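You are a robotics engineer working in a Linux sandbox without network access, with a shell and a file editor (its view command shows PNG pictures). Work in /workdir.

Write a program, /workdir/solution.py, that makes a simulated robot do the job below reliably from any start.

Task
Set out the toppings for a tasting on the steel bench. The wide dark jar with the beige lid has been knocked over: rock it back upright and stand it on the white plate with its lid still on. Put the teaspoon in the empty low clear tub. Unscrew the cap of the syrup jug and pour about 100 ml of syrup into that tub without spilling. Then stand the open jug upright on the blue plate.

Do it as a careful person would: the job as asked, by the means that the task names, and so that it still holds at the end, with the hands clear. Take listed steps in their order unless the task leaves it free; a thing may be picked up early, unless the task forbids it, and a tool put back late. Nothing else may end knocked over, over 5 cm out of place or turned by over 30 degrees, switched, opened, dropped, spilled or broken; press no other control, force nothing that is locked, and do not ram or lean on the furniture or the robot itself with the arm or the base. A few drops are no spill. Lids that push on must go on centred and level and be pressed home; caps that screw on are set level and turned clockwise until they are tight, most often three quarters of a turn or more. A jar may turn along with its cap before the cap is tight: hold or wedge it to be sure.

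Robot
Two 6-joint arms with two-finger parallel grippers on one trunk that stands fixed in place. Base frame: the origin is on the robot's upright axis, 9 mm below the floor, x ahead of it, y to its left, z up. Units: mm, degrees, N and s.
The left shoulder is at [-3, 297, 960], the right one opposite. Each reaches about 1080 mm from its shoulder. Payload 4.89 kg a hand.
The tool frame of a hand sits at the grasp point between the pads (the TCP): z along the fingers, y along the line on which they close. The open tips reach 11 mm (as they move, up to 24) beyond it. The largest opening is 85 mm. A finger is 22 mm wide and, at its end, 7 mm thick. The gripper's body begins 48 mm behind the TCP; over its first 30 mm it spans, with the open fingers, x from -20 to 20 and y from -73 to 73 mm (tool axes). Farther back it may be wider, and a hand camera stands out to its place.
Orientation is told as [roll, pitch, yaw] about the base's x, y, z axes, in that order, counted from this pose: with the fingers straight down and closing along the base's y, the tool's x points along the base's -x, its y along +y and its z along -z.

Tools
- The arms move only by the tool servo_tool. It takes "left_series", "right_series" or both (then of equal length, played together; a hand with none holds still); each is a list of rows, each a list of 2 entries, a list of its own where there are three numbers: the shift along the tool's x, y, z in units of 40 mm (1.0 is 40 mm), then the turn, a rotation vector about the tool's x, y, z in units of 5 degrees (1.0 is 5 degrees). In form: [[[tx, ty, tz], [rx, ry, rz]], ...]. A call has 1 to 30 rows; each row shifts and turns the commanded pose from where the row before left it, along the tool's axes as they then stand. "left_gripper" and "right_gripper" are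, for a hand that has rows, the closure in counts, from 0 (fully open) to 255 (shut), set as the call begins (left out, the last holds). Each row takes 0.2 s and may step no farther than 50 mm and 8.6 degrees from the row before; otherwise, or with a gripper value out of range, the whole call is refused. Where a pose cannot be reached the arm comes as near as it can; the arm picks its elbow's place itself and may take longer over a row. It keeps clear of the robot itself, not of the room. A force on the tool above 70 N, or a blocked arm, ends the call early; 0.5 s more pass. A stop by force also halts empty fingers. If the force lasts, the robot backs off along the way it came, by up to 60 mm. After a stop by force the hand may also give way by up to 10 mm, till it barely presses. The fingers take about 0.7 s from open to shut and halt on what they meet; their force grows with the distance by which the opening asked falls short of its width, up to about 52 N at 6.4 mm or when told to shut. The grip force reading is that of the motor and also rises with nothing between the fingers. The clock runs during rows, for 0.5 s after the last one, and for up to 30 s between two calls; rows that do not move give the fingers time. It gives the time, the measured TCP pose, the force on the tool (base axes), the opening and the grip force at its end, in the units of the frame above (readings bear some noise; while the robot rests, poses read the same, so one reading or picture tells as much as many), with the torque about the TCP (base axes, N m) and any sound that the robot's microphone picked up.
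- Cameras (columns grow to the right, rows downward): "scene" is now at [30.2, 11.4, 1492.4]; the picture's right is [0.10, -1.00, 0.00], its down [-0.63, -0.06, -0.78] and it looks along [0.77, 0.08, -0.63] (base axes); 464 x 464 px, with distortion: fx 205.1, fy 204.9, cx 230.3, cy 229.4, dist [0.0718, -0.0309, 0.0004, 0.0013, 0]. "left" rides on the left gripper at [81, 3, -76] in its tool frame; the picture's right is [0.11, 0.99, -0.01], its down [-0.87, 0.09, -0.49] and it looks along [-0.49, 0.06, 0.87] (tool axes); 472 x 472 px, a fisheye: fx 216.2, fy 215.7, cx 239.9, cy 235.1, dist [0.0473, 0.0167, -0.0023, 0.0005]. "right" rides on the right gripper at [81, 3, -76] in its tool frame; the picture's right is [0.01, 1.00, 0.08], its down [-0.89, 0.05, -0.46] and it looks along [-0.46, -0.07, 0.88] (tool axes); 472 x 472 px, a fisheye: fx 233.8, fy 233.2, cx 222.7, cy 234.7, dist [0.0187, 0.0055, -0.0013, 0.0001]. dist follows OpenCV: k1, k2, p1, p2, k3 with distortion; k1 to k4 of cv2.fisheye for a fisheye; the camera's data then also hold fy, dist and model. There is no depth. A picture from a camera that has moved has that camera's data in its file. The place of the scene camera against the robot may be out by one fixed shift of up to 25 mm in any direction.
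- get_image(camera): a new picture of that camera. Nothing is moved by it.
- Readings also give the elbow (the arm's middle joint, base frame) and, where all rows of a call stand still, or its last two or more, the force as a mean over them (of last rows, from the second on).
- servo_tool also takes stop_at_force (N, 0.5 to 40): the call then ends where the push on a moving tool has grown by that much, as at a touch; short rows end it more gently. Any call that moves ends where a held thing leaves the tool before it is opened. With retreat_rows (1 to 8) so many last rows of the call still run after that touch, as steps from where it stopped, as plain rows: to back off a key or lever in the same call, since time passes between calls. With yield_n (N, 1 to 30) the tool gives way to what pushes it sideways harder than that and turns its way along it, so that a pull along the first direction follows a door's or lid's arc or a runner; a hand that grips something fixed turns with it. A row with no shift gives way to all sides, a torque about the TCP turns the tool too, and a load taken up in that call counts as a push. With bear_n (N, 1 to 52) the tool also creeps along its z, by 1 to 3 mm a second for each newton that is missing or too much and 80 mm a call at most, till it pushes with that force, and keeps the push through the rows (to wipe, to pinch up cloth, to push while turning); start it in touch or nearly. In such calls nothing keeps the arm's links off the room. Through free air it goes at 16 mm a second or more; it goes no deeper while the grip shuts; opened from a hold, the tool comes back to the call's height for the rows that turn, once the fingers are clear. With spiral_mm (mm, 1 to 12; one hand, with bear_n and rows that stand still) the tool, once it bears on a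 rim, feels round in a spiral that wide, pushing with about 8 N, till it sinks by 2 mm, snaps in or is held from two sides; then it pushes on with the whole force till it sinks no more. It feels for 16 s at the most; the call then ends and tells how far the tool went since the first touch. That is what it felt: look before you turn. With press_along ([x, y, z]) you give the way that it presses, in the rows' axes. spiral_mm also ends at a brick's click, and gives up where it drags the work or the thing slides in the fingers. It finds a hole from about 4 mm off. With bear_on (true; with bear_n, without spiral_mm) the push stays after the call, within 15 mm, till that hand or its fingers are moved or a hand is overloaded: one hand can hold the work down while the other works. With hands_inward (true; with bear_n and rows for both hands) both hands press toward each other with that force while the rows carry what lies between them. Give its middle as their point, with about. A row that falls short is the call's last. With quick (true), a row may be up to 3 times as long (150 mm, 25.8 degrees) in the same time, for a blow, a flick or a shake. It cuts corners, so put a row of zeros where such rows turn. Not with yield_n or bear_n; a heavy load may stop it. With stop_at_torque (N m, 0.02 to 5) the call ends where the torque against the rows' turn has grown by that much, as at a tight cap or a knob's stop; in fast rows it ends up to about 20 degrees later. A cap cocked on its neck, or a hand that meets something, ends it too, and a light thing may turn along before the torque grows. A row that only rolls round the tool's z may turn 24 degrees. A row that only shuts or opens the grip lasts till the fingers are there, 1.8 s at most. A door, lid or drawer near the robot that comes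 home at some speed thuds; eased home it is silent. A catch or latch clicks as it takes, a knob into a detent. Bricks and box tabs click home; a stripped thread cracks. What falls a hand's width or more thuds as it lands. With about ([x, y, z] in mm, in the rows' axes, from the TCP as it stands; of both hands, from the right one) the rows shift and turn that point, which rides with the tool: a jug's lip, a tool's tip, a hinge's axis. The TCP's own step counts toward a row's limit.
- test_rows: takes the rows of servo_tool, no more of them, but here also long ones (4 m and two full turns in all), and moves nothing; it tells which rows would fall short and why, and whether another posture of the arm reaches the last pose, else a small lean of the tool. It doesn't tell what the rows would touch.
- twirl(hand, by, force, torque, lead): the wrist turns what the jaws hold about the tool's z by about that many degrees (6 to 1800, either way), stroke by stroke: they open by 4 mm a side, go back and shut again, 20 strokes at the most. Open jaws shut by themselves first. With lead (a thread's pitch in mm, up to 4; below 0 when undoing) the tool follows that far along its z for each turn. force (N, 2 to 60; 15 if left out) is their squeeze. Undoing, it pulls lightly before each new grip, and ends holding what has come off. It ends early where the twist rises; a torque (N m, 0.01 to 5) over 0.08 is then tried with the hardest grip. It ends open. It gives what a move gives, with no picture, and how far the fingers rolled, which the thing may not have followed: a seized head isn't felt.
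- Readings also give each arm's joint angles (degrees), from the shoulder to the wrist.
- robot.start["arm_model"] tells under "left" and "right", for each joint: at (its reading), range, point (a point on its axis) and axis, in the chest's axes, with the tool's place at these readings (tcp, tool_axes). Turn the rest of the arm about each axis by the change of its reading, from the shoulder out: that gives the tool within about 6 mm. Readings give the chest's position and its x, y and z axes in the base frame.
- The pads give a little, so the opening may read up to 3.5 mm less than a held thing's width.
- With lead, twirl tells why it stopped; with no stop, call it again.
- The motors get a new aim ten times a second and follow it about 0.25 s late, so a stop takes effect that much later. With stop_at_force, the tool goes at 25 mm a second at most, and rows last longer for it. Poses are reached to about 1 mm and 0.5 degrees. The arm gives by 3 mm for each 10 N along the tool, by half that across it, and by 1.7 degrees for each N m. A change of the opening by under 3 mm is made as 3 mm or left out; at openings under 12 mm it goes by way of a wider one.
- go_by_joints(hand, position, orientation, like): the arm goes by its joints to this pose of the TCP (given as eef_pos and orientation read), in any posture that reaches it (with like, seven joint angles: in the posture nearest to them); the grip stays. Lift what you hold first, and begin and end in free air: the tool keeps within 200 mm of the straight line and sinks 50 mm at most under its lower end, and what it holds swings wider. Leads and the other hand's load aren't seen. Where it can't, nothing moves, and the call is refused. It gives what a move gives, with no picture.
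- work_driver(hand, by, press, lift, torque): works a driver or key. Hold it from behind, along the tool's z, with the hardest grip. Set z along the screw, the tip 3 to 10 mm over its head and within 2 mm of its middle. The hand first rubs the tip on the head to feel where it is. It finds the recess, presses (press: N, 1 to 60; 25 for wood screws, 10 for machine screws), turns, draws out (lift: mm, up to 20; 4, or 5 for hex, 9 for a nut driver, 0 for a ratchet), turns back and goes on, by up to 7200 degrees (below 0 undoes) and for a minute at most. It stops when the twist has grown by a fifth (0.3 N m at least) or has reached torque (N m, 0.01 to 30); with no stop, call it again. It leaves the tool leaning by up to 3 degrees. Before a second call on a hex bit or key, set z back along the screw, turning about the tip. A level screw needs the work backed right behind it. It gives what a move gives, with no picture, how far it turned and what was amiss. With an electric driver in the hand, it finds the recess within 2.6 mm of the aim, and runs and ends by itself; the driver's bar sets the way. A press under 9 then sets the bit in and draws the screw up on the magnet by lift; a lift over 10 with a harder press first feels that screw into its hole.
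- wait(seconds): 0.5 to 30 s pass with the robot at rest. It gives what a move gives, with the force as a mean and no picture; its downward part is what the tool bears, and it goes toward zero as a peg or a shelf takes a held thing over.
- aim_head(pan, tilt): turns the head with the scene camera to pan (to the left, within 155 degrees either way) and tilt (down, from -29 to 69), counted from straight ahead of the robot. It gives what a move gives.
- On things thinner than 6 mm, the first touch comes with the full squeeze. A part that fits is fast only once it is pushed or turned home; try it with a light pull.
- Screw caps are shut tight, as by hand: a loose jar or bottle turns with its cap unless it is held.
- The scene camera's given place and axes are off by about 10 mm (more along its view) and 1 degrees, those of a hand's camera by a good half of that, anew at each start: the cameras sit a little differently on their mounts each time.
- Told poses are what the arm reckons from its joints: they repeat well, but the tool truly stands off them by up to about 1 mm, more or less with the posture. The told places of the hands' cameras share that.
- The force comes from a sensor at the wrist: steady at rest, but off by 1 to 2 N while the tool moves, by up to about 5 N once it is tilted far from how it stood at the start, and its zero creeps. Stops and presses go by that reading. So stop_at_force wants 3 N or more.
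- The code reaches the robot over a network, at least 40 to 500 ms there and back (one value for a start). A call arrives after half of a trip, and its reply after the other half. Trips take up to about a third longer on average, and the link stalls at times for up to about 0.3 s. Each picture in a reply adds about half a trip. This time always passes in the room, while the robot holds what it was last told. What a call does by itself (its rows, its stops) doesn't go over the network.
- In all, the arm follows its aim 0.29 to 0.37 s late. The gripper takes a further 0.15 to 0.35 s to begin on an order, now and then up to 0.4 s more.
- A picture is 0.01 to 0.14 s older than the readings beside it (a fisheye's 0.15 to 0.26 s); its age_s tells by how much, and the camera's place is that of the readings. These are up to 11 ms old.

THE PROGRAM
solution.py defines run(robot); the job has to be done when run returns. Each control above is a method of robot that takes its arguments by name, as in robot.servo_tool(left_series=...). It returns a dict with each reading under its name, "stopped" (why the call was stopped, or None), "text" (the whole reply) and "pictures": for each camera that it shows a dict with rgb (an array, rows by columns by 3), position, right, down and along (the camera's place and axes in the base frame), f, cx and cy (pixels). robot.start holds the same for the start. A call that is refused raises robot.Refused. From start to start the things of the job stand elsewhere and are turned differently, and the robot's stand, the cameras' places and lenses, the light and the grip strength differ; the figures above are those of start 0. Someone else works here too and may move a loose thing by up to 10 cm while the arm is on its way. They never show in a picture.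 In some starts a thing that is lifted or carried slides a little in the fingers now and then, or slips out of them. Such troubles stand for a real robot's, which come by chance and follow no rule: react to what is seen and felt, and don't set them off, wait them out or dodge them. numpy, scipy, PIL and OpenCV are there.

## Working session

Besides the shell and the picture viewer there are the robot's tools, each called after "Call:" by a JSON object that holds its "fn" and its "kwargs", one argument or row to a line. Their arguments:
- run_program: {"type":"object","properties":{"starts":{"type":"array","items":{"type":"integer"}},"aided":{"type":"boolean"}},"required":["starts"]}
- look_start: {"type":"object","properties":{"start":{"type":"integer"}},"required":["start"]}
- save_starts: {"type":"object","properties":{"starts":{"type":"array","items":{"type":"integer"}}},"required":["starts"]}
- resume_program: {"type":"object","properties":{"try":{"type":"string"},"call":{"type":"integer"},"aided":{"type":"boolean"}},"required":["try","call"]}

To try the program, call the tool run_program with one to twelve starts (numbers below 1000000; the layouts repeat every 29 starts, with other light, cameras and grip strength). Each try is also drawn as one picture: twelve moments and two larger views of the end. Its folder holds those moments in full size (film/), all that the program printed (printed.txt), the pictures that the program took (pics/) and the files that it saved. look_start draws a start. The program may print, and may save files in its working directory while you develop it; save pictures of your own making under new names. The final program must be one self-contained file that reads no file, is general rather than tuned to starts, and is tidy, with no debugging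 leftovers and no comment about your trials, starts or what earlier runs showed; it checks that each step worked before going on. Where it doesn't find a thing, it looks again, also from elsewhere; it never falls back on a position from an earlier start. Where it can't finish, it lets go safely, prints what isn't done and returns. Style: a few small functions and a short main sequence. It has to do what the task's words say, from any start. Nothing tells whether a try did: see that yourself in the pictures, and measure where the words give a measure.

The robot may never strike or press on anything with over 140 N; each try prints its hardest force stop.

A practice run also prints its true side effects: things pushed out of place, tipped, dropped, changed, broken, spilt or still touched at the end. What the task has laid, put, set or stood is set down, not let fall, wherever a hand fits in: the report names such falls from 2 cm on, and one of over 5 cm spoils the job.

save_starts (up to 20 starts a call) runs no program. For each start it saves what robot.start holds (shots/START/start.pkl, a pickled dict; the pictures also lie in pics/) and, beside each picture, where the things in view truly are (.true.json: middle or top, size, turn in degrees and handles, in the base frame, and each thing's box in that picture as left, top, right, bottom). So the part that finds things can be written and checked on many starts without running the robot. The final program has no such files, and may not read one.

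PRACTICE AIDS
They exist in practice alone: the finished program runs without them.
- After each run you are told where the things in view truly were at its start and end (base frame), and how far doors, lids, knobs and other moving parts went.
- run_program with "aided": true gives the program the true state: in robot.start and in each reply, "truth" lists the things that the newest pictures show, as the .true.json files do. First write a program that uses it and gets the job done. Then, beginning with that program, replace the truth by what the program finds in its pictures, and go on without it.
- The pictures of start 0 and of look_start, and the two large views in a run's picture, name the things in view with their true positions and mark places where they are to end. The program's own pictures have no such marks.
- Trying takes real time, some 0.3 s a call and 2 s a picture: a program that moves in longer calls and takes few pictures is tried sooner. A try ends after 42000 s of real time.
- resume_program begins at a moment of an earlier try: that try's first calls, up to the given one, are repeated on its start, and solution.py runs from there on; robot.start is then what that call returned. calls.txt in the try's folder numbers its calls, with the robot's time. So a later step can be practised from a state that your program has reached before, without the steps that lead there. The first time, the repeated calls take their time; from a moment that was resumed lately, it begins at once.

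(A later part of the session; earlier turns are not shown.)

```bash
cd /workdir && cat src/z_main.py dev/rec.py build.sh plan_test.py lab.py ed.py
```

```text
# ---------------------------------------------------------------- the job

STEPS = {
    "standing the jar on the white plate": stand_jar,
    "putting the spoon in the tub": put_spoon,
    "unscrewing the cap": open_syrup,
    "pouring the syrup": pour_syrup,
    "standing the jug on the blue plate": stand_jug,
}


def persist(step, bench, moves=12):
    for _ in range(moves):
        try:
            if step(bench):
                return
        except Lost:
            raise
        except Trouble as trouble:
            print(f"Looking again, as {trouble}.")
            bench.sides.rotate()
    raise Lost("it failed too often")


def run(robot):
    bench, undone = Bench(robot), list(STEPS)
    try:
        bench.take_stock()
        while undone:
            persist(STEPS[undone[0]], bench)
            undone.pop(0)
        print(f"The tasting is set out, with about {bench.syrup:.0f} ml of syrup.")
        if bench.syrup < ENOUGH:
            print("Not done: the rest of the portion, as no more came out of the jug.")
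    except (Trouble, robot.Refused) as trouble:
        print(f"Stopping, as {trouble}. Not done: {'; '.join(undone)}.")
    with suppress(Trouble, robot.Refused):
        bench.park(bench.active or bench.arms[0])


# ---- development only: record every picture with the truth
import pickle as _pickle, builtins as _bi, time as _time
_T0 = _time.time()
np.set_printoptions(precision=1, suppress=True, linewidth=170)
_run = run
_LOG = open('log.txt', 'w')
def print(*a, **k):
    for f in [_LOG] + [None] * (str(a[0])[0].isupper() and not str(a[0])[:3].isupper()):
        _bi.print(f"[{REC.n} t{REC.last['time_s']:.0f} p{len(REC.log)-1}]", *a, f"<{(_time.time() - _T0) / 60:.0f}m>", flush=True, file=f)
class _Rec:
    def __init__(s, robot):
        s.__dict__.update(_r=robot, log=[], last=robot.start, tag='', n=0, states={}, calls=[])
    def __getattr__(s, name):
        f = getattr(s._r, name)
        if name in ('start', 'Refused'): return f
        def g(**k):
            r = f(**k); s.n += 1
            assert s.n < 460, 'dev limit'
            if name == 'get_image':
                c = dict(r['pictures'][k['camera']]); c['png'] = cv2.imencode('.png', c.pop('rgb'))[1]
                s.log.append(dict(pic=c, cam=k['camera'], truth=r.get('truth'), tag=s.tag, call=s.n,
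                                  reply={a: b for a, b in s.last.items() if a not in ('pictures', 'text', 'truth', 'arm_model')}))
                if s.tag == 'pour': print('   true', [(t['name'][-7:], t['tilt'], t['centre']) for t in r.get('truth') or [] if 'jug' in t['name']])
            else:
                s.last = r
                s.calls.append((s.n, {a: b for a, b in r.items() if a not in ('pictures', 'text', 'truth', 'arm_model')}))
                if r['stopped']: print('STOP', r['stopped'][:110])
                for key in r:
                    if 'reach' in key or 'sound' in key or 'hear' in key: print('NOTE', key, str(r[key])[:150])
            return r
        return g
def _tagged(owner, name, tag, after=None):
    f = owner[name] if isinstance(owner, dict) else getattr(owner, name)
    def g(*a, **k):
        old, REC.tag = REC.tag, tag(*a)
        try: r = f(*a, **k)
        finally: REC.tag = old
        if after: after(r, *a)
        return r
    if isinstance(owner, dict): owner[name] = g
    else: setattr(owner, name, g)
def _true(name):
    key = {'lying jar': 'spread jar', 'jar': 'spread jar', 'jug': 'syrup jug', 'open jug': 'syrup jug', 'cap': 'jug cap', 'spoon': 'teaspoon'}.get(name, 'side plate' if 'plate' in name else 'portion tub')
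    for t in REC.log[-1]['truth'] or []:
        if key in t['name']:
            c = np.array([*t['centre'][:2], t['foot_top_z'][0]]); yaw = t['yaw']
            if name == 'lying jar': yaw = yaw % 180 - 90
            yield c + heading(yaw) * {'lying jar': -70, 'jug': -4, 'open jug': -4, 'spoon': 47}.get(name, 0), yaw, t['tilt']
def _confirmed(r, bench, names, *a):
    if r is None: return print('NOT SEEN', names, a)
    at, yaw = bench.things[r]
    t = min(_true(r), key=lambda t: apart(t[0], at), default=None)
    print('see', r, at, round(yaw), *(['err', at - t[0], round(wrap(yaw - t[1])) if r in ('jug', 'open jug', 'spoon', 'lying jar') else '', 'tilt', t[2]] if t else []))
_tagged(Bench, 'confirm', lambda b, names, name, *a: name, _confirmed)
_tagged(Bench, 'survey', lambda *a: 'survey')
_tagged(Bench, 'feel_level', lambda *a: '', lambda r, b: print('level', b.level, r, [float(t[0][2]) for t in _true('tub')]))
_tagged(globals(), 'approach', lambda b, arm, name, pose, *a: (print('approach', name, arm.name, 'pitch', round(np.degrees(np.arcsin(-pose[1][2, 2].clip(-1, 1))))), 'hover ' + name)[1])
_tagged(globals(), 'meter', lambda *a: 'pour')
_tagged(globals(), 'check_target', lambda b, name: 'target ' + name)
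_tagged(globals(), 'pinch', lambda *a: '', lambda r, arm, *a: print('pinch', arm.read('opening'), arm.read('grasp_force')))
_tagged(globals(), 'seize', lambda *a: '', lambda r, arm, *a: print('grip', arm.read('opening'), arm.read('grasp_force')))
_tagged(globals(), 'persist', lambda step, b, *a: (print('=====', step.__name__), REC.states.update({REC.n: _pickle.dumps(({k: v for k, v in b.__dict__.items() if k not in ('robot', 'arms', 'active', 'view')}, b.active.name, [{k: v for k, v in a.__dict__.items() if k not in ('robot', 'reply')} for a in b.arms]))}), step.__name__)[2])
def run(robot):
    global REC
    REC = _Rec(robot)
    if '_RESUME' in globals():
        n, first, blob = _RESUME; REC.n = n
        state, active, arms = _pickle.loads(blob); todo = [False]
        def init(b, r):
            b.__dict__.update(state); b.robot = r; b.arms = [Arm.__new__(Arm) for _ in arms]; b.view = None
            for a, d in zip(b.arms, arms): a.__dict__.update(d, robot=r, reply=r.start)
            b.active = next(a for a in b.arms if a.name == active)
        Bench.__init__, Bench.take_stock = init, lambda b: None
        old = persist
        def skip(step, *a):
            todo[0] |= step.__name__ == first
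            return old(step, *a) if todo[0] else None
        globals()['persist'] = skip
    try: _run(REC)
    finally:
        _pickle.dump(dict(start=robot.start, log=REC.log[:60], states=REC.states, calls=REC.calls), open('rec.pkl', 'wb'))
        for k in range(60, len(REC.log), 60): _pickle.dump(REC.log[k:k + 60], open(f'rec{k:03d}.pkl', 'wb'))
#!/bin/sh
cd /workdir; cat src/*.py "$@" dev/rec.py > solution.py; python3 -m py_compile solution.py
"""planner on true layouts, no simulator"""
exec(open('lab.py').read())
import truth as TR
EDGE=pickle.load(open('tmp/edges.pkl','rb'))
def setup(s,seed=None):
    T=simplify(TR.truth(s));st=pickle.load(open(f'shots/{s}/start.pkl','rb'))
    if not all(k in T for k in('jar','jug','tub','spoon','white')) or len(T['plates'])<2: return None
    b=fake_bench(st,T['z0']);f=lambda k:np.r_[T[k][0][:2],T['z0']]
    b.things={'white plate':(f('white'),0),'blue plate':(f('blue'),0),('lying jar' if T['jar'][2]>45 else 'jar'):(f('jar'),T['jar'][1]),'jug':(f('jug'),T['jug'][1]),'tub':(f('tub'),0),'spoon':(f('spoon')+47*heading(T['spoon'][1]),T['spoon'][1])}
    b.draw_outline(*EDGE[s])
    if seed:
        rng=np.random.default_rng(seed*100+s)
        for n in list(b.things):
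            for k in range(20):
                at,yaw=b.things[n];at=at+rng.uniform(0,70)*heading(rng.uniform(0,360));yaw=yaw+(rng.uniform(-15,15) if 'jar' in n else rng.uniform(-180,180))
                P=posts_of(n,at,yaw);P[:,2]=b.level
                if gap(P,b.posts(n))>15 and cv2.pointPolygonTest(b.outline,at[:2],True)>P[0,3]: b.things[n]=at,yaw;break
        b.draw_outline(*EDGE[s])
    return b
LOG=[]
def carry(bench,name,goals,onto=None):
    plan=planned(bench,lambda posts:plan_carry(bench,name,upright(*bench.things[name]),goals,posts),name,onto)
    arm,g,fr=plan;bench.active=arm
    LOG.append(f"{name}>{(onto or '')[:3]}({arm.name[0]} p{np.degrees(np.arcsin(-g[1][2,2].clip(-1,1))):.0f} h{fr[1][0][2]-bench.level:.0f} d{apart(fr[0][0],fr[-1][0]):.0f})")
    bench.things[name]=fr[-1][0]+np.r_[np.random.normal(0,1.5,2),0],bearing(fr[-1][1][:,0])+np.random.normal(0,3)
_rock=rock_upright
def rock_upright(bench):
    plan=planned(bench,lambda posts:plan_rocking(bench,posts),'lying jar')
    at,yaw=bench.things.pop('lying jar');bench.things['jar']=at+101*heading(yaw),yaw;R=plan[1][0][1]
    LOG.append(f"rock({plan[0].name[0]} p{np.degrees(np.arcsin(-R[2,2])):.0f}{'^' if R[2,0]>0 else ''})")
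def unscrew(bench,rest):
    rest=bench.floor(plan_unscrew(bench,rest)[1][0])
    bench.things['open jug']=bench.things.pop('jug');bench.things['cap']=rest+np.r_[np.random.normal(0,1,2),0],0
    LOG.append('unscrew')
def pour(bench,*a):
    rest=bench.things['cap'][0];arm,st=plan_pour(bench,rest,'tub with spoon','open jug');bench.poured=100
    LOG.append(f"pour({arm.name[0]} az{bearing(bench.things['tub with spoon'][0]-rest)-bench.facing:.0f} p{st} d{apart(rest,bench.things['open jug'][0]):.0f})")
def _locate(b,*names):
    if 'tub' in b.things and 'spoon' in b.things and b.things['spoon'][0][2]>b.level+5: b.things['tub with spoon']=b.things.pop('tub')[0],b.things['spoon'][1]
    return next(n for n in names if n in b.things)
Bench.locate=_locate;Bench.view=property(lambda b:b);syrup_in=lambda b,at:b.poured
if 'pour_syrup' not in globals():
    def pour_syrup(b): pour(b);return True
    def stand_jug(b): return on_plate(b,'open jug','blue plate')
if __name__=='__main__':
    bad=n=0
    for seed in eval(sys.argv[1]):
        for s in TR.starts():
            b=setup(s,seed);LOG.clear();t=time.time()
            if b is None: continue
            try:
                for step in(stand_jar,put_spoon,open_syrup,pour_syrup,stand_jug):
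                    for k in range(6):
                        try:
                            if step(b):break
                        except Trouble as e:
                            if 'in the way' not in str(e): raise
                    else: raise Trouble('loop')
                ok=''
            except Trouble as e: ok='FAIL '+str(e);bad+=1
            n+=1
            if ok or not seed: print(seed,s,'%.0fs'%(time.time()-t),*LOG,ok,flush=True)
    print(bad,'of',n)
"""offline bench: loads src parts, gives views with truth"""
import glob,os,pickle,time,sys
from ds import *
for f in sorted(glob.glob('/workdir/src/[a-z]_*.py')): exec(compile(open(f).read(),f,'exec'))
if os.path.exists('tmp/m.png'): os.remove('tmp/m.png')
def pose_of(reply,h):
    return np.array(reply[h+'_eef_pos']),Rotation.from_euler('xyz',reply[h+'_orientation'],True).as_matrix()@DOWN
def simplify(ts,T=None):
    T={} if T is None else T
    for t in ts or []:
        if 'foot_top_z' not in t: continue
        c=np.array(t['centre'],float);n=t['name'];z=t['foot_top_z'][0];p=np.r_[c[:2],z]
        if 'plate' in n: T.setdefault('plates',{})[round(c[1]/20)]=p
        elif 'spread jar' in n:
            az=t['yaw']%180-90
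            T['jar']=(p-70*heading(az)*(t['tilt']>45),az,t['tilt'])
        elif 'syrup jug' in n: T['jug']=(p-4*heading(t['yaw']),t['yaw'],t['tilt'])
        elif 'portion tub' in n: T['tub']=(p,0);T['z0']=z
        elif 'teaspoon' in n: T['spoon']=(p,t['yaw'],t['tilt'])
        elif 'jug cap' in n: T['cap']=(p,0)
    if 'plates' in T:
        P=sorted(T['plates'].values(),key=lambda p:p[1]);T['blue']=(P[0],0);T['white']=(P[-1],0)
    return T
def load(run):
    d=rec(run);f=f'tmp/lens_{run}.pkl'
    if not os.path.exists(f):
        pickle.dump({h:lens_error(View(d['start']['pictures'][h],pose_of(d['start'],h),np.zeros(3))) for h in('left','right')},open(f,'wb'))
    le=pickle.load(open(f,'rb'));T={};V=[]
    for e in d['log']:
        v=View(e['pic'],pose_of(e['reply'],e['cam']),le[e['cam']]);v.tag=e['tag'];v.cam=e['cam'];v.T=simplify(e['truth']);v.e=e;V.append(v);simplify(e['truth'],T)
    T['pan']=d['start']['head pan, tilt'][0]
    return V,T
def rect(v,c,yaw,hx,hy,res=1,layer=None):
    x,y=np.meshgrid(np.arange(-hx,hx+.01,res),np.arange(hy,-hy-.01,-res))
    P=c+x[...,None]*heading(yaw)+y[...,None]*heading(yaw+90)
    if layer is not None: return v.read(layer,P)
    return np.nan_to_num(np.stack([v.read(v.picture['rgb'][...,k].astype(np.float32),P) for k in(2,1,0)],-1)).astype(np.uint8)
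class FakeRobot:
    def __init__(s,start): s.start=start
def fake_bench(start,z0=850):
    b=Bench.__new__(Bench);r=FakeRobot(start);b.robot=r;b.arms=[Arm(r,'right'),Arm(r,'left')];b.facing=start['head pan, tilt'][0];b.level=z0
    b.active,b.things,b.clutter,b.poured=None,{},np.zeros((0,4)),0
    return b
def state(run,step):
    import re
    d=pickle.load(open(f'runs/{run}/rec.pkl','rb'))
    n=int(re.findall(r'\[(\d+) t\d+ p-?\d+\] ===== '+step,open(f'runs/{run}/log.txt').read())[0])
    b=fake_bench(d['start']);b.__dict__.update(pickle.loads(d['states'][n])[0]);return b
def sub(f,a,b):
    s=open(f).read();assert s.count(a)==1,(f,a,s.count(a));open(f,'w').write(s.replace(a,b))
def between(f,a,b,new):
    """replace from marker a up to (not including) marker b (None: the end)"""
    s=open(f).read();assert s.count(a)==1,(f,a,s.count(a));i=s.index(a);j=len(s) if b is None else s.index(b,i+1);open(f,'w').write(s[:i]+new+s[j:])
```

```bash
cd /workdir && cat tmp/rock2.py tmp/rk.py && grep -h "DEV rock\|see jar\|see lying\|STOP\|Look\|Stop" runs/039_*/log.txt | head -100; ls runs | tail -40
```

```text
def rock_upright(bench):
    arm, way = planned(bench, lambda posts: plan_rocking(bench, posts), "lying jar")
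    hold = HOLDS["lying jar"]
    at, yaw = bench.things["lying jar"]
    with handling(bench, arm, hold):
        shift = approach(bench, arm, "lying jar", way[0], hold)
        seize(arm, hold)
        for k in range((len(way) - 1) % 2, len(way), 2):
            why = arm.follow([shifted(pose, shift) for pose in way[max(k - 1, 0):k + 1]], step=10)
            r = bench.robot.get_image(camera=arm.name)
            T = {t['name']: t for t in r['truth']}
            j = T.get('hazelnut spread jar')
            if j:
                ax = turn(UP, yaw) @ turn(Y, -j['tilt']); org = np.array(j['centre']) - 77.5 * ax[:, 2]
                g = ax.T @ (arm.pose()[0] - org); edge = turn(UP, -yaw) @ (org + ax @ [-46, 0, 0] - at)
                print('DEV rock', k * 5, 90 - j['tilt'], 'grip', g, 'edge', edge, 'F', turn(UP, -yaw) @ arm.read('force'), arm.read('opening'), arm.read('grasp_force'))
            if why: break
    raise Lost("done")

def firm(at,yaw,first,sweep,drag,roll):
    P=[]
    for angle in range(0,sweep+1,5):
        lid=turn(Y,angle)@[-148,0,46]
        edge=[147-min(drag,lid[0]+148),0,-1]
        P.append(within(upright(at,yaw),(edge+lid,pitched(0,first+angle,roll))))
    return P
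def plan_rocking(b, posts):
    at, yaw = b.things["lying jar"]
    for sweep,drag,first,arm,roll in itertools.product((70,65,60),(50,100),(50,45,40,36,30),b.arms,(180,0)):
        w=firm(at,yaw,first,sweep,drag,roll)
        if b.allows(arm,[shifted(w[0],HOVER),*w,shifted(w[-1],HOVER/2)],OPEN,posts): return arm, w
HOLDS["lying jar"].shows = False
src=open('plan_test.py').read();exec(src[:src.index("if __name__")])
def firm(at,yaw,first,sweep,drag,roll):
    P=[]
    for angle in range(0,sweep+1,5):
        lid=turn(Y,angle)@[-148,0,46]
        edge=[147-min(drag,lid[0]+148),0,0]
        P.append(within(upright(at,yaw),(edge+lid,pitched(0,first+angle,roll))))
    return P
for s in TR.starts():
    b=setup(s)
    if b is None or 'lying jar' not in b.things or s>28: continue
    at,yaw=b.things['lying jar'];o=[]
    for but in ((),('jug',)):
      posts=b.posts('lying jar',*but)
      for drag in (0,50,100):
        best=None
        for sweep in (90,80,75,70,65,60):
            for first,arm,roll in itertools.product((50,45,40,36,30,25,20),b.arms,(180,0)):
                w=firm(at,yaw,first,sweep,drag,roll)
                if b.allows(arm,[shifted(w[0],HOVER),*w,shifted(w[-1],HOVER/2)],OPEN,posts): best=f'{arm.name[0]}{first}+{sweep}';break
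            if best:break
        o.append(best or '------')
      o.append('|')
    print(s,(turn(UP,-b.facing)@at)[:2].round(0),round(wrap(yaw-b.facing)),round(b.facing),'edge',round(at@heading(EDGE[s][1])-EDGE[s][0]),*o)
b=setup(4);at,yaw=b.things['lying jar']
for roll in(0,180):
  for w in firm(at,yaw,30,70,100,roll)[::7]: q=b.arms[1].joints(w,90);print(roll,q.round(0),(b.arms[1].balls(q,85)@[0,0,1,-1]-b.level).round(0))
print([j['range'] for j in b.robot.start['arm_model']['left']['joints']] if 'joints' in b.robot.start['arm_model']['left'] else b.robot.start['arm_model']['left'])
[23 t46 p6] see lying jar [813.  181.1 854. ] 351 err [ 2.4 -3.5  6. ] 3 tilt 90 <1m>
[40 t98 p10] STOP stopped in row 23 (right hand): the force on the tool changed by as much as was asked; the commanded pose now  <2m>
[49 t115 p12] see lying jar [811.5 182.6 855. ] 352 err [ 1. -2.  7.] 4 tilt 90 <3m>
[49 t115 p12] Looking again, as no arm has a way to move the lying jar. <3m>
[55 t126 p14] see lying jar [809.5 182.1 855. ] 347 err [-1.1 -2.5  7. ] -1 tilt 90 <3m>
[62 t138 p15] DEV rock 0 0 grip [ -0.   -2.  151.7] edge [149.2   2.5   0. ] F [0.8 2.3 1.6] 80.9 71.8 <3m>
[64 t141 p16] DEV rock 10 10 grip [ -0.5  -2.5 151. ] edge [139.    2.3  -1.8] F [ 2.3  0.9 -3.2] 81.3 72.1 <3m>
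[66 t143 p17] DEV rock 20 20 grip [ -0.1  -2.7 150.9] edge [124.7   2.6  -2.7] F [ 1.2  0.8 -5.1] 80.9 72.0 <3m>
[68 t145 p18] DEV rock 30 30 grip [ -0.2  -2.6 151.7] edge [106.6   2.5  -3.6] F [ 1.7  1.2 -4. ] 80.9 71.8 <4m>
[70 t147 p19] DEV rock 40 41 grip [ -1.   -2.6 151.1] edge [82.5  2.8 -4.6] F [ 0.4 -0.  -7.7] 80.9 71.6 <4m>
[72 t149 p20] DEV rock 50 51 grip [ -0.5  -3.  151.3] edge [58.   2.8 -5.2] F [-0.3  0.5 -7.3] 81.3 71.9 <4m>
[74 t151 p21] DEV rock 60 60 grip [  0.9  -3.  151.1] edge [46.8  3.4 -4.1] F [-0.3  0.1 -6.6] 81.3 71.8 <4m>
[77 t157 p21] Stopping, as done. Not done: standing the jar on the white plate; putting the spoon in the tub; unscrewing the cap; pouring the syrup; standing the jug on the blue plate. <4m>
[23 t40 p6] see lying jar [794.8 177.9 844.5] 358 err [-0.5  1.6  4.5] 4 tilt 90 <1m>
[41 t90 p10] STOP stopped in row 23 (right hand): the force on the tool changed by as much as was asked; the commanded pose now  <2m>
[50 t105 p12] see lying jar [796.5 176.3 846.3] 358 err [ 1.1 -0.   6.3] 4 tilt 90 <2m>
[50 t105 p12] Looking again, as no arm has a way to move the lying jar. <2m>
[56 t114 p14] see lying jar [795.1 175.8 846.3] 352 err [-0.3 -0.5  6.3] -2 tilt 90 <3m>
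[56 t114 p14] Looking again, as no arm has a way to move the lying jar. <3m>
[62 t122 p16] see lying jar [795.1 174.2 846.3] 355 err [-0.3 -2.1  6.3] 1 tilt 90 <3m>
[62 t122 p16] Looking again, as no arm has a way to move the lying jar. <3m>
[68 t129 p18] see lying jar [795.8 176.2 846.3] 359 err [ 0.4 -0.1  6.3] 5 tilt 90 <3m>
[68 t129 p18] Looking again, as no arm has a way to move the lying jar. <3m>
[74 t137 p20] see lying jar [795.4 175.7 846.3] 352 err [-0.  -0.6  6.3] -2 tilt 90 <3m>
[74 t137 p20] Looking again, as no arm has a way to move the lying jar. <3m>
[80 t146 p22] see lying jar [795.4 174.7 846.3] 355 err [ 0.  -1.7  6.3] 1 tilt 90 <3m>
[80 t146 p22] Looking again, as no arm has a way to move the lying jar. <4m>
[86 t153 p24] see lying jar [796.5 176.1 846.3] 358 err [ 1.1 -0.2  6.3] 4 tilt 90 <4m>
[86 t153 p24] Looking again, as no arm has a way to move the lying jar. <4m>
[92 t161 p26] see lying jar [795.6 175.7 846.3] 352 err [ 0.2 -0.7  6.3] -2 tilt 90 <4m>
[92 t161 p26] Looking again, as no arm has a way to move the lying jar. <4m>
[98 t169 p28] see lying jar [795.1 174.6 846.3] 355 err [-0.3 -1.7  6.3] 1 tilt 90 <4m>
[98 t169 p28] Looking again, as no arm has a way to move the lying jar. <4m>
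[104 t176 p30] see lying jar [796.2 176.6 846.3] 358 err [0.8 0.3 6.3] 4 tilt 90 <4m>
[104 t176 p30] Looking again, as no arm has a way to move the lying jar. <4m>
[110 t184 p32] see lying jar [795.8 175.6 846.3] 352 err [ 0.4 -0.7  6.3] -2 tilt 90 <4m>
[110 t184 p32] Looking again, as no arm has a way to move the lying jar. <4m>
[116 t193 p34] see lying jar [795.8 175.  846.3] 355 err [ 0.5 -1.3  6.3] 1 tilt 90 <5m>
[116 t193 p34] Looking again, as no arm has a way to move the lying jar. <5m>
[116 t193 p34] Stopping, as it failed too often. Not done: standing the jar on the white plate; putting the spoon in the tub; unscrewing the cap; pouring the syrup; standing the jug on the blue plate. <5m>
[23 t37 p6] see lying jar [ 796.4 -116.2  852.5] 313 err [-1.9 -2.4  4.5] 0 tilt 90 <1m>
[38 t72 p10] STOP stopped in row 23 (right hand): the force on the tool changed by as much as was asked; the commanded pose now  <2m>
[46 t88 p12] see lying jar [ 796.  -116.7  854.7] 310 err [-2.3 -2.9  6.7] -3 tilt 90 <2m>
[53 t103 p13] DEV rock 0 0 grip [  0.3 -12.  151. ] edge [149.1  11.9  -0.7] F [-1.5  2.7  3.8] 82.1 88.2 <3m>
[55 t105 p14] DEV rock 10 9 grip [  1.1 -12.6 151.3] edge [140.9  11.9  -1.3] F [ 0.8  0.9 -1.5] 82.1 87.8 <3m>
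[57 t106 p15] DEV rock 20 20 grip [  0.9 -11.7 150.9] edge [124.5  11.5  -3.4] F [-1.3 -0.1 -3.4] 82.1 87.3 <3m>
[59 t108 p16] DEV rock 30 30 grip [  0.6 -12.1 151.4] edge [106.5  11.8  -4.3] F [-0.3 -0.2 -5.4] 82.1 86.7 <3m>
[61 t109 p17] DEV rock 40 40 grip [  0.7 -12.1 150.1] edge [84.4 11.8 -4.8] F [-1.4 -0.3 -6.8] 82.1 86.9 <3m>
[63 t110 p18] DEV rock 50 50 grip [  1.1 -11.7 150.6] edge [59.9 11.7 -4.6] F [-0.2 -0.2 -8.6] 81.5 86.8 <3m>
[65 t112 p19] DEV rock 60 58 grip [  3.3 -12.6 151. ] edge [50.9 12.7 -4.8] F [-0.8 -1.3 -8.3] 81.5 86.7 <3m>
[67 t114 p20] DEV rock 70 68 grip [  2.3 -11.9 150.8] edge [50.9 11.3 -2.8] F [-0.9 -2.1 -2.9] 81.5 87.0 <3m>
[70 t119 p20] Stopping, as done. Not done: standing the jar on the white plate; putting the spoon in the tub; unscrewing the cap; pouring the syrup; standing the jug on the blue plate. <3m>
[23 t47 p6] see lying jar [743.8 144.4 855.5] -1 err [-3.3 -4.3  4.5] 2 tilt 90 <1m>
[42 t97 p10] STOP stopped in row 22 (right hand): the force on the tool changed by as much as was asked; the commanded pose now  <2m>
[51 t114 p12] see lying jar [746.5 148.6 857.7] 355 err [-0.6 -0.1  6.7] -2 tilt 90 <3m>
[69 t158 p14] Looking again, as the jug was in the way. <4m>
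[76 t171 p16] see lying jar [746.1 151.  857.7] 355 err [-1.   2.4  6.7] -2 tilt 90 <4m>
[83 t182 p17] DEV rock 0 0 grip [ -1.4   0.4 148.7] edge [148.7  -0.4   0.3] F [-3.5 -1.3  2.1] 80.6 33.7 <5m>
[85 t184 p18] DEV rock 10 10 grip [ -1.9   0.2 149. ] edge [139.5  -0.4  -1.5] F [ 1.1 -0.8 -4.3] 80.6 33.1 <5m>
[87 t185 p19] DEV rock 20 20 grip [ -0.9   0.3 149.7] edge [126.2   0.4  -2.4] F [-0.2 -0.7 -5.6] 80.6 33.6 <5m>
[89 t187 p20] DEV rock 30 31 grip [ -1.7   0.3 149.3] edge [105.8  -0.1  -4. ] F [-0.4 -0.2 -6.4] 80.6 33.1 <5m>
[91 t188 p21] DEV rock 40 41 grip [ -0.9  -0.2 149.5] edge [83.4  0.3 -3.3] F [-0.3 -0.3 -7.4] 80.6 33.4 <5m>
[93 t190 p22] DEV rock 50 52 grip [ -1.7  -0.3 149.3] edge [57.5  0.6 -4.1] F [-0.3 -0.4 -7.7] 80.6 33.4 <5m>
[95 t191 p23] DEV rock 60 62 grip [ -1.4   0.4 148.7] edge [44.8 -0.2 -2.7] F [-0.4 -0.  -7.7] 80.6 33.2 <5m>
[97 t193 p24] DEV rock 70 72 grip [ -1.4  -0.  148.7] edge [44.3  0.  -1.6] F [ 0.5  0.  -5.6] 80.6 32.8 <6m>
[100 t197 p24] Stopping, as done. Not done: standing the jar on the white plate; putting the spoon in the tub; unscrewing the cap; pouring the syrup; standing the jug on the blue plate. <6m>
[23 t48 p6] see lying jar [732.5 177.  839. ] 343 err [ 4.4 -2.5  9. ] 0 tilt 90 <1m>
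[40 t99 p10] STOP stopped in row 22 (right hand): the force on the tool changed by as much as was asked; the commanded pose now  <2m>
[49 t117 p12] see lying jar [727.  179.4 841.6] 345 err [-1.1 -0.1 11.6] 2 tilt 90 <3m>
[49 t117 p12] Looking again, as no arm has a way to move the lying jar. <3m>
[55 t129 p14] see lying jar [727.  179.9 841.6] 344 err [-1.   0.4 11.6] 1 tilt 90 <3m>
[55 t129 p14] Looking again, as no arm has a way to move the lying jar. <3m>
[64 t146 p17] see lying jar [726.6 179.3 841.6] 344 err [-1.5 -0.2 11.6] 1 tilt 90 <3m>
[64 t146 p17] Looking again, as no arm has a way to move the lying jar. <3m>
[70 t156 p19] see lying jar [727.1 179.7 841.6] 345 err [-0.9  0.2 11.6] 2 tilt 90 <4m>
[70 t156 p19] Looking again, as no arm has a way to move the lying jar. <4m>
[76 t168 p21] see lying jar [726.1 179.7 841.6] 344 err [-1.9  0.2 11.6] 1 tilt 90 <4m>
[76 t168 p21] Looking again, as no arm has a way to move the lying jar. <4m>
[85 t185 p24] see lying jar [726.3 179.7 841.6] 343 err [-1.8  0.2 11.6] 0 tilt 90 <4m>
[85 t185 p24] Looking again, as no arm has a way to move the lying jar. <4m>
[91 t194 p26] see lying jar [727.8 179.6 841.6] 345 err [-0.3  0.2 11.6] 2 tilt 90 <4m>
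[91 t194 p26] Looking again, as no arm has a way to move the lying jar. <5m>
[97 t206 p28] see lying jar [726.3 179.6 841.6] 344 err [-1.7  0.2 11.6] 1 tilt 90 <5m>
[97 t206 p28] Looking again, as no arm has a way to move the lying jar. <5m>
[106 t223 p31] see lying jar [726.9 179.6 841.6] 344 err [-1.2  0.1 11.6] 1 tilt 90 <5m>
[106 t223 p31] Looking again, as no arm has a way to move the lying jar. <5m>
[112 t233 p33] see lying jar [727.4 179.6 841.6] 346 err [-0.7  0.1 11.6] 3 tilt 90 <5m>
[112 t233 p33] Looking again, as no arm has a way to move the lying jar. <5m>
[118 t244 p35] see lying jar [726.  180.  841.6] 344 err [-2.1  0.6 11.6] 1 tilt 90 <6m>
[118 t244 p35] Looking again, as no arm has a way to move the lying jar. <6m>
[127 t261 p38] see lying jar [726.6 179.5 841.6] 343 err [-1.5  0.  11.6] 0 tilt 90 <6m>
[127 t261 p38] Looking again, as no arm has a way to move the lying jar. <6m>
[127 t261 p38] Stopping, as it failed too often. Not done: standing the jar on the white plate; putting the spoon in the tub; unscrewing the cap; pouring the syrup; standing the jug on the blue plate. <6m>
[23 t49 p6] see lying jar [739.7   6.1 852.5] -1 err [ 3.4 -1.8 21.5] -6 tilt 90 <1m>
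[38 t87 p10] STOP stopped in row 25 (right hand): the force on the tool changed by as much as was asked; the commanded pose now  <2m>
[46 t104 p12] see lying jar [741.1   6.2 848.5] 360 err [ 4.9 -1.7 17.5] -5 tilt 90 <2m>
[46 t104 p12] Looking again, as no arm has a way to move the lying jar. <2m>
[53 t121 p14] see lying jar [739.6   5.3 848.5] 2 err [ 3.3 -2.6 17.5] -3 tilt 90 <3m>
[60 t137 p15] DEV rock 0 0 grip [ -2.1  -5.  146.4] edge [144.2   4.9   0.5] F [-1.   0.4  1.7] 81.6 56.1 <3m>
[62 t139 p16] DEV rock 10 10 grip [ -1.9  -4.8 147. ] edge [136.    4.8  -1.3] F [ 2.3  1.  -4. ] 81.6 55.8 <3m>
031_start71
032_start0
032_start2
033_start0
033_start13
033_start2
033_start9
034_start0
034_start13
034_start21
034_start9
035_start0
035_start13
035_start21
035_start9
036_start9
037_start1
037_start12
037_start14
037_start15
037_start16
037_start17
037_start24
037_start3
037_start4
037_start5
037_start6
037_start8
038_start1
038_start12
038_start13
038_start17
038_start3
038_start5
039_start1
039_start12
039_start13
039_start17
039_start3
039_start5
```

View /workdir/start0/pics/000_scene.png

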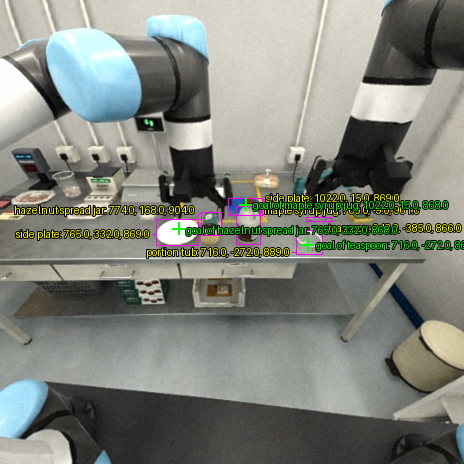

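```bash
cd /workdir && for r in runs/038_*; do echo $r; grep -h "DEV rock\|STOP\|pinch" $r/log.txt | cut -c1-150 | tail -8; done; echo; grep -h -A3 "approach lying" runs/037_*/log.txt runs/035_*/log.txt | cut -c1-150 | grep -v "^--" | head -90
```

```text
runs/038_start1
[40 t99 p10] STOP stopped in row 23 (right hand): the force on the tool changed by as much as was asked; the commanded pose now  <2m>
[58 t130 p13] pinch 80.6 18.2 <3m>
[60 t131 p14] DEV rock 0 0 grip [ -0.2  -4.8 155.8] edge [150.7   3.2   0. ] F [ 0.7  1.3 -0.1] 80.6 18.4 <3m>
[62 t134 p15] DEV rock 10 10 grip [ -1.3  -3.3 155.6] edge [140.7   2.1  -0.8] F [ 1.7  0.6 -6.4] 80.2 16.9 <4m>
[63 t135 p15] STOP stopped in row 2 (left hand): the held thing left the tool; the commanded pose is now the measured one <4m>
[64 t135 p16] DEV rock 20 0 grip [ 32.7  -8.1 166.7] edge [162.3   7.    0. ] F [ 0.6  0.6 -1.6] 78.3 0.1 <4m>
runs/038_start12
[41 t90 p10] STOP stopped in row 23 (right hand): the force on the tool changed by as much as was asked; the commanded pose now  <2m>
[63 t124 p15] pinch 81.1 16.9 <3m>
[65 t124 p16] DEV rock 0 0 grip [ -1.   -2.5 149.5] edge [147.3   3.8   0.5] F [ 3.7 -1.2  0.8] 81.1 17.4 <3m>
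[67 t126 p17] DEV rock 10 10 grip [ -1.4  -2.9 148.6] edge [137.    4.7  -0.3] F [ 6.  -1.2 -4.6] 80.8 16.0 <3m>
[68 t128 p17] STOP stopped in row 4 (left hand): the held thing left the tool; the commanded pose is now the measured one <3m>
[69 t128 p18] DEV rock 20 0 grip [ 45.7   8.8 131.4] edge [129.6  -6.8   0.5] F [ 4.8 -1.1  0.6] 85.2 0.0 <3m>
runs/038_start13
[38 t72 p10] STOP stopped in row 22 (right hand): the force on the tool changed by as much as was asked; the commanded pose now  <2m>
[53 t98 p13] pinch 81.3 23.8 <2m>
[55 t100 p14] DEV rock 0 0 grip [ -1.4  -4.4 152.7] edge [147.8   6.9   0.4] F [-1.  -0.6  2.9] 81.3 24.2 <2m>
[57 t102 p15] DEV rock 10 10 grip [ -1.7  -4.8 150.9] edge [135.7   8.1  -1.4] F [-0.5 -0.6 -5.5] 81.3 22.1 <2m>
[59 t104 p16] DEV rock 20 21 grip [ -3.6  -5.9 149. ] edge [118.8   9.1  -2.3] F [-0.8 -0.2 -5.1] 80.7 34.5 <2m>
[60 t105 p16] STOP stopped in row 3 (right hand): the held thing left the tool; the commanded pose is now the measured one <3m>
[61 t105 p17] DEV rock 30 0 grip [ 63.1 -19.4 156.2] edge [151.4  22.1   0.4] F [-0.4  0.2  0.6] 78.8 0.1 <3m>
runs/038_start17
[91 t182 p21] DEV rock 20 9 grip [ -1.1   1.4 148.7] edge [143.8   0.9  22.9] F [-0.9 -1.2 -8.6] 80.3 33.2 <5m>
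[93 t183 p22] DEV rock 30 8 grip [  0.    1.3 148.3] edge [144.8   0.9  44.2] F [-0.7 -1.6 -8.5] 80.3 32.7 <5m>
[95 t185 p23] DEV rock 40 19 grip [ -0.4   1.2 148.9] edge [129.8   0.6  35.8] F [-1.  -1.2 -8.6] 80.3 32.9 <5m>
[97 t187 p24] DEV rock 50 29 grip [  0.3   1.9 147.9] edge [111.    0.2  28.7] F [-1.1 -0.4 -8.2] 80.3 32.8 <5m>
[99 t188 p25] DEV rock 60 40 grip [ -0.9   1.8 148.1] edge [111.4  -0.6  19.4] F [-1.8 -0.5 -7.4] 80.3 33.3 <5m>
[101 t190 p26] DEV rock 70 49 grip [  0.    1.8 148.2] edge [115.7  -0.2  10.8] F [-1.1 -0.6 -7.4] 80.3 33.2 <5m>
[103 t192 p27] DEV rock 80 59 grip [  0.5   2.  148.8] edge [118.1   0.3   1.4] F [-1.  -0.6 -7.5] 80.3 32.7 <5m>
[105 t193 p28] DEV rock 90 70 grip [ -0.7   1.7 148.5] edge [114.9   0.4  -2.1] F [-3.7  0.7  4.6] 80.3 33.0 <6m>
runs/038_start3
[40 t99 p10] STOP stopped in row 23 (right hand): the force on the tool changed by as much as was asked; the commanded pose now  <2m>
[80 t179 p17] pinch 80.8 17.9 <5m>
[82 t180 p18] DEV rock 0 0 grip [ -0.    0.8 151.8] edge [148.3  -0.9   0.4] F [ 1.  -1.8  1. ] 80.8 18.0 <5m>
[84 t183 p19] DEV rock 10 11 grip [ -1.7   2.5 152.2] edge [137.4  -2.2  -1.5] F [ 1.3 -2.1 -3.6] 80.8 17.2 <5m>
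[86 t186 p20] DEV rock 20 1 grip [ 44.3   5.2 142.5] edge [137.2  -4.9   0.1] F [ 1.1 -2.1 -3.8] 80.4 29.3 <5m>
[87 t187 p20] STOP stopped in row 1 (left hand): the held thing left the tool; the commanded pose is now the measured one <5m>
[88 t187 p21] DEV rock 30 0 grip [ 49.6   6.7 167.3] edge [163.6  -7.    0.4] F [ 1.7 -3.   0.6] 79.2 0.0 <5m>
runs/038_start5
[38 t86 p10] STOP stopped in row 25 (right hand): the force on the tool changed by as much as was asked; the commanded pose now  <2m>
[77 t178 p17] pinch 80.8 16.4 <5m>
[79 t179 p18] DEV rock 0 0 grip [ -1.   -0.2 148.5] edge [144.4   4.    0.4] F [ 1.5 -0.4  3.4] 80.8 16.7 <5m>
[81 t181 p19] DEV rock 10 10 grip [ -1.2  -0.1 147.9] edge [134.3   4.1  -1.4] F [ 1.7 -0.5 -4.4] 80.8 16.5 <5m>
[82 t183 p19] STOP stopped in row 4 (left hand): the held thing left the tool; the commanded pose is now the measured one <5m>
[83 t183 p20] DEV rock 20 0 grip [ 41.3  -1.2 147.9] edge [143.5   5.1   0.4] F [ 0.6 -0.   0.4] 79.2 0.0 <5m>

[49 t115 p12] approach lying jar left pitch 60 <3m>
[52 t120 p13] DEV hover lying jar 0.48 [-0.6  0.3  0. ] <3m>
[56 t126 p13] pinch 81.7 19.4 <3m>
[64 t145 p14] see white plate [816.1 450.9 855. ] 0 err [ 1.1 -3.1  0. ]  tilt 0 <4m>
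[50 t105 p12] approach lying jar left pitch 50 <3m>
[53 t109 p13] DEV hover lying jar 0.3 [-0.3  0.9  0. ] <3m>
[57 t115 p13] pinch 81.6 17.2 <3m>
[58 t120 p13] STOP stopped in row 24 (left hand): the held thing left the tool; the commanded pose is now the measured one <3m>
[49 t102 p12] approach lying jar left pitch 60 <3m>
[52 t106 p13] DEV hover lying jar 0.29 [10.2  2.4  0. ] <3m>
[56 t111 p13] pinch 81.3 17.3 <3m>
[64 t128 p14] see white plate [786.2 476.6 852.9] 0 err [-0.8 -0.4 -0.1]  tilt 0 <3m>
[49 t100 p12] approach lying jar left pitch 60 <2m>
[52 t104 p13] DEV hover lying jar 0.42 [-1.2 -0.3  0. ] <3m>
[56 t110 p13] pinch 81.5 19.8 <3m>
[64 t127 p14] see white plate [856.1 379.3 856.6] 0 err [4.1 2.3 0.6]  tilt 0 <3m>
[50 t96 p13] approach lying jar right pitch 60 <2m>
[53 t100 p14] DEV hover lying jar 0.43 [ 1.2 -1.2  0. ] <2m>
[57 t106 p14] pinch 80.7 16.9 <3m>
[65 t122 p15] see white plate [ 793.8 -421.9  855.2] 0 err [-0.2  0.1  0.2]  tilt 0 <3m>
[78 t166 p17] approach lying jar left pitch 60 <4m>
[81 t171 p18] DEV hover lying jar 0.3 [9.9 0.9 0. ] <4m>
[85 t176 p18] pinch 80.3 32.4 <4m>
[86 t180 p18] STOP stopped in row 13 (left hand): the held thing left the tool; the commanded pose is now the measured one <5m>
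[98 t195 p21] approach lying jar left pitch 60 <5m>
[101 t200 p22] DEV hover lying jar 0.32 [9.3 2.1 0. ] <5m>
[105 t206 p22] pinch 80.3 32.8 <6m>
[106 t210 p22] STOP stopped in row 17 (left hand): the force on the tool passed its limit at 70 N (the readings are from after the <6m>
[118 t228 p25] approach lying jar left pitch 60 <6m>
[122 t238 p26] DEV hover lying jar 0.4 [-1.3 -7.3  0. ] <7m>
[126 t244 p26] pinch 82.6 17.8 <7m>
[134 t264 p27] see white plate [759.8 560.  857.7] 0 err [-2.2  2.  -0.3]  tilt 0 <8m>
[73 t167 p16] approach lying jar left pitch 60 <4m>
[76 t172 p17] DEV hover lying jar 0.53 [-0.9  0.3  0. ] <4m>
[80 t180 p17] pinch 80.8 17.6 <5m>
[81 t185 p17] STOP stopped in row 20 (left hand): the held thing left the tool; the commanded pose is now the measured one <5m>
[49 t117 p12] approach lying jar left pitch 60 <3m>
[52 t122 p13] DEV hover lying jar 0.49 [ 1.5 -1.2  0. ] <3m>
[56 t129 p13] pinch 81.7 21.7 <3m>
[64 t149 p14] see white plate [750.  425.6 850.2] 0 err [-1.   1.6  0.2]  tilt 0 <4m>
[70 t162 p16] approach lying jar left pitch 60 <4m>
[73 t170 p17] DEV hover lying jar 0.44 [-2.   2.2  0. ] <5m>
[77 t178 p17] pinch 80.8 16.9 <5m>
[78 t184 p17] STOP stopped in row 24 (left hand): the held thing left the tool; the commanded pose is now the measured one <5m>
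[132 t272 p32] approach lying jar left pitch 50 <7m>
[135 t277 p33] DEV hover lying jar 0.15 [-1.2 -0.3  0. ] <7m>
[138 t281 p33] Looking again, as the lying jar has moved. <7m>
[141 t285 p34] see white plate [765.3 285.9 847.1] 0 err [ 2.3  3.9 -0.9]  tilt 0 <7m>
[144 t289 p35] approach lying jar left pitch 50 <7m>
[147 t294 p36] DEV hover lying jar 0.2 [0.3 2.4 0. ] <7m>
[150 t298 p36] Looking again, as the lying jar has moved. <8m>
[153 t301 p37] see white plate [765.5 283.5 847.1] 0 err [ 2.5  1.5 -0.9]  tilt 0 <8m>
[156 t306 p38] approach lying jar left pitch 50 <8m>
[159 t310 p39] DEV hover lying jar 0.19 [1.2 1.8 0. ] <8m>
[162 t314 p39] Looking again, as the lying jar has moved. <8m>
[165 t318 p40] see white plate [766.3 281.4 847.1] 0 err [ 3.3 -0.6 -0.9]  tilt 0 <8m>
[168 t322 p41] approach lying jar left pitch 50 <8m>
[171 t327 p42] DEV hover lying jar 0.2 [-1.5 -3.3  0. ] <8m>
[177 t335 p42] pinch 80.8 21.5 <9m>
[185 t354 p43] see white plate [766.5 281.9 847.1] 0 err [ 3.5 -0.1 -0.9]  tilt 0 <9m>
[77 t156 p17] approach lying jar left pitch 60 <4m>
[80 t161 p18] DEV hover lying jar 0.35 [-1.2 -0.3  0. ] <4m>
[84 t167 p18] pinch 81.2 17.0 <4m>
[92 t186 p19] see white plate [637.2 318.  850.1] 0 err [ 5.2 -2.   0.1]  tilt 0 <5m>
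[49 t104 p12] approach lying jar left pitch 60
[52 t109 p13] DEV hover lying jar 0.33 [ 0.6 -1.2  0. ]
[56 t114 p13] grip 81.3 17.1
[64 t130 p14] see white plate [770.1 330.9 857.9] 0 err [ 5.1 -1.1 -1.1]  tilt 0
[46 t88 p12] approach lying jar right pitch 85
[49 t93 p13] DEV hover lying jar 0.61 [-0.   0.3  0. ]
[53 t99 p13] grip 81.3 14.7
[55 t102 p13] grip 81.3 17.9
[49 t113 p12] approach lying jar left pitch 60
[53 t124 p13] DEV hover lying jar 0.48 [-1.4  1.   0. ]
[57 t131 p13] grip 80.5 2.3
[59 t138 p13] grip 80.5 3.4
[49 t97 p12] approach lying jar left pitch 60
[52 t100 p13] DEV hover lying jar 0.42 [-1.5  0.6  0. ]
[56 t106 p13] grip 81.6 19.9
[64 t122 p14] see white plate [798.9 406.  841. ] 0 err [2.9 0.  0. ]  tilt 0
```

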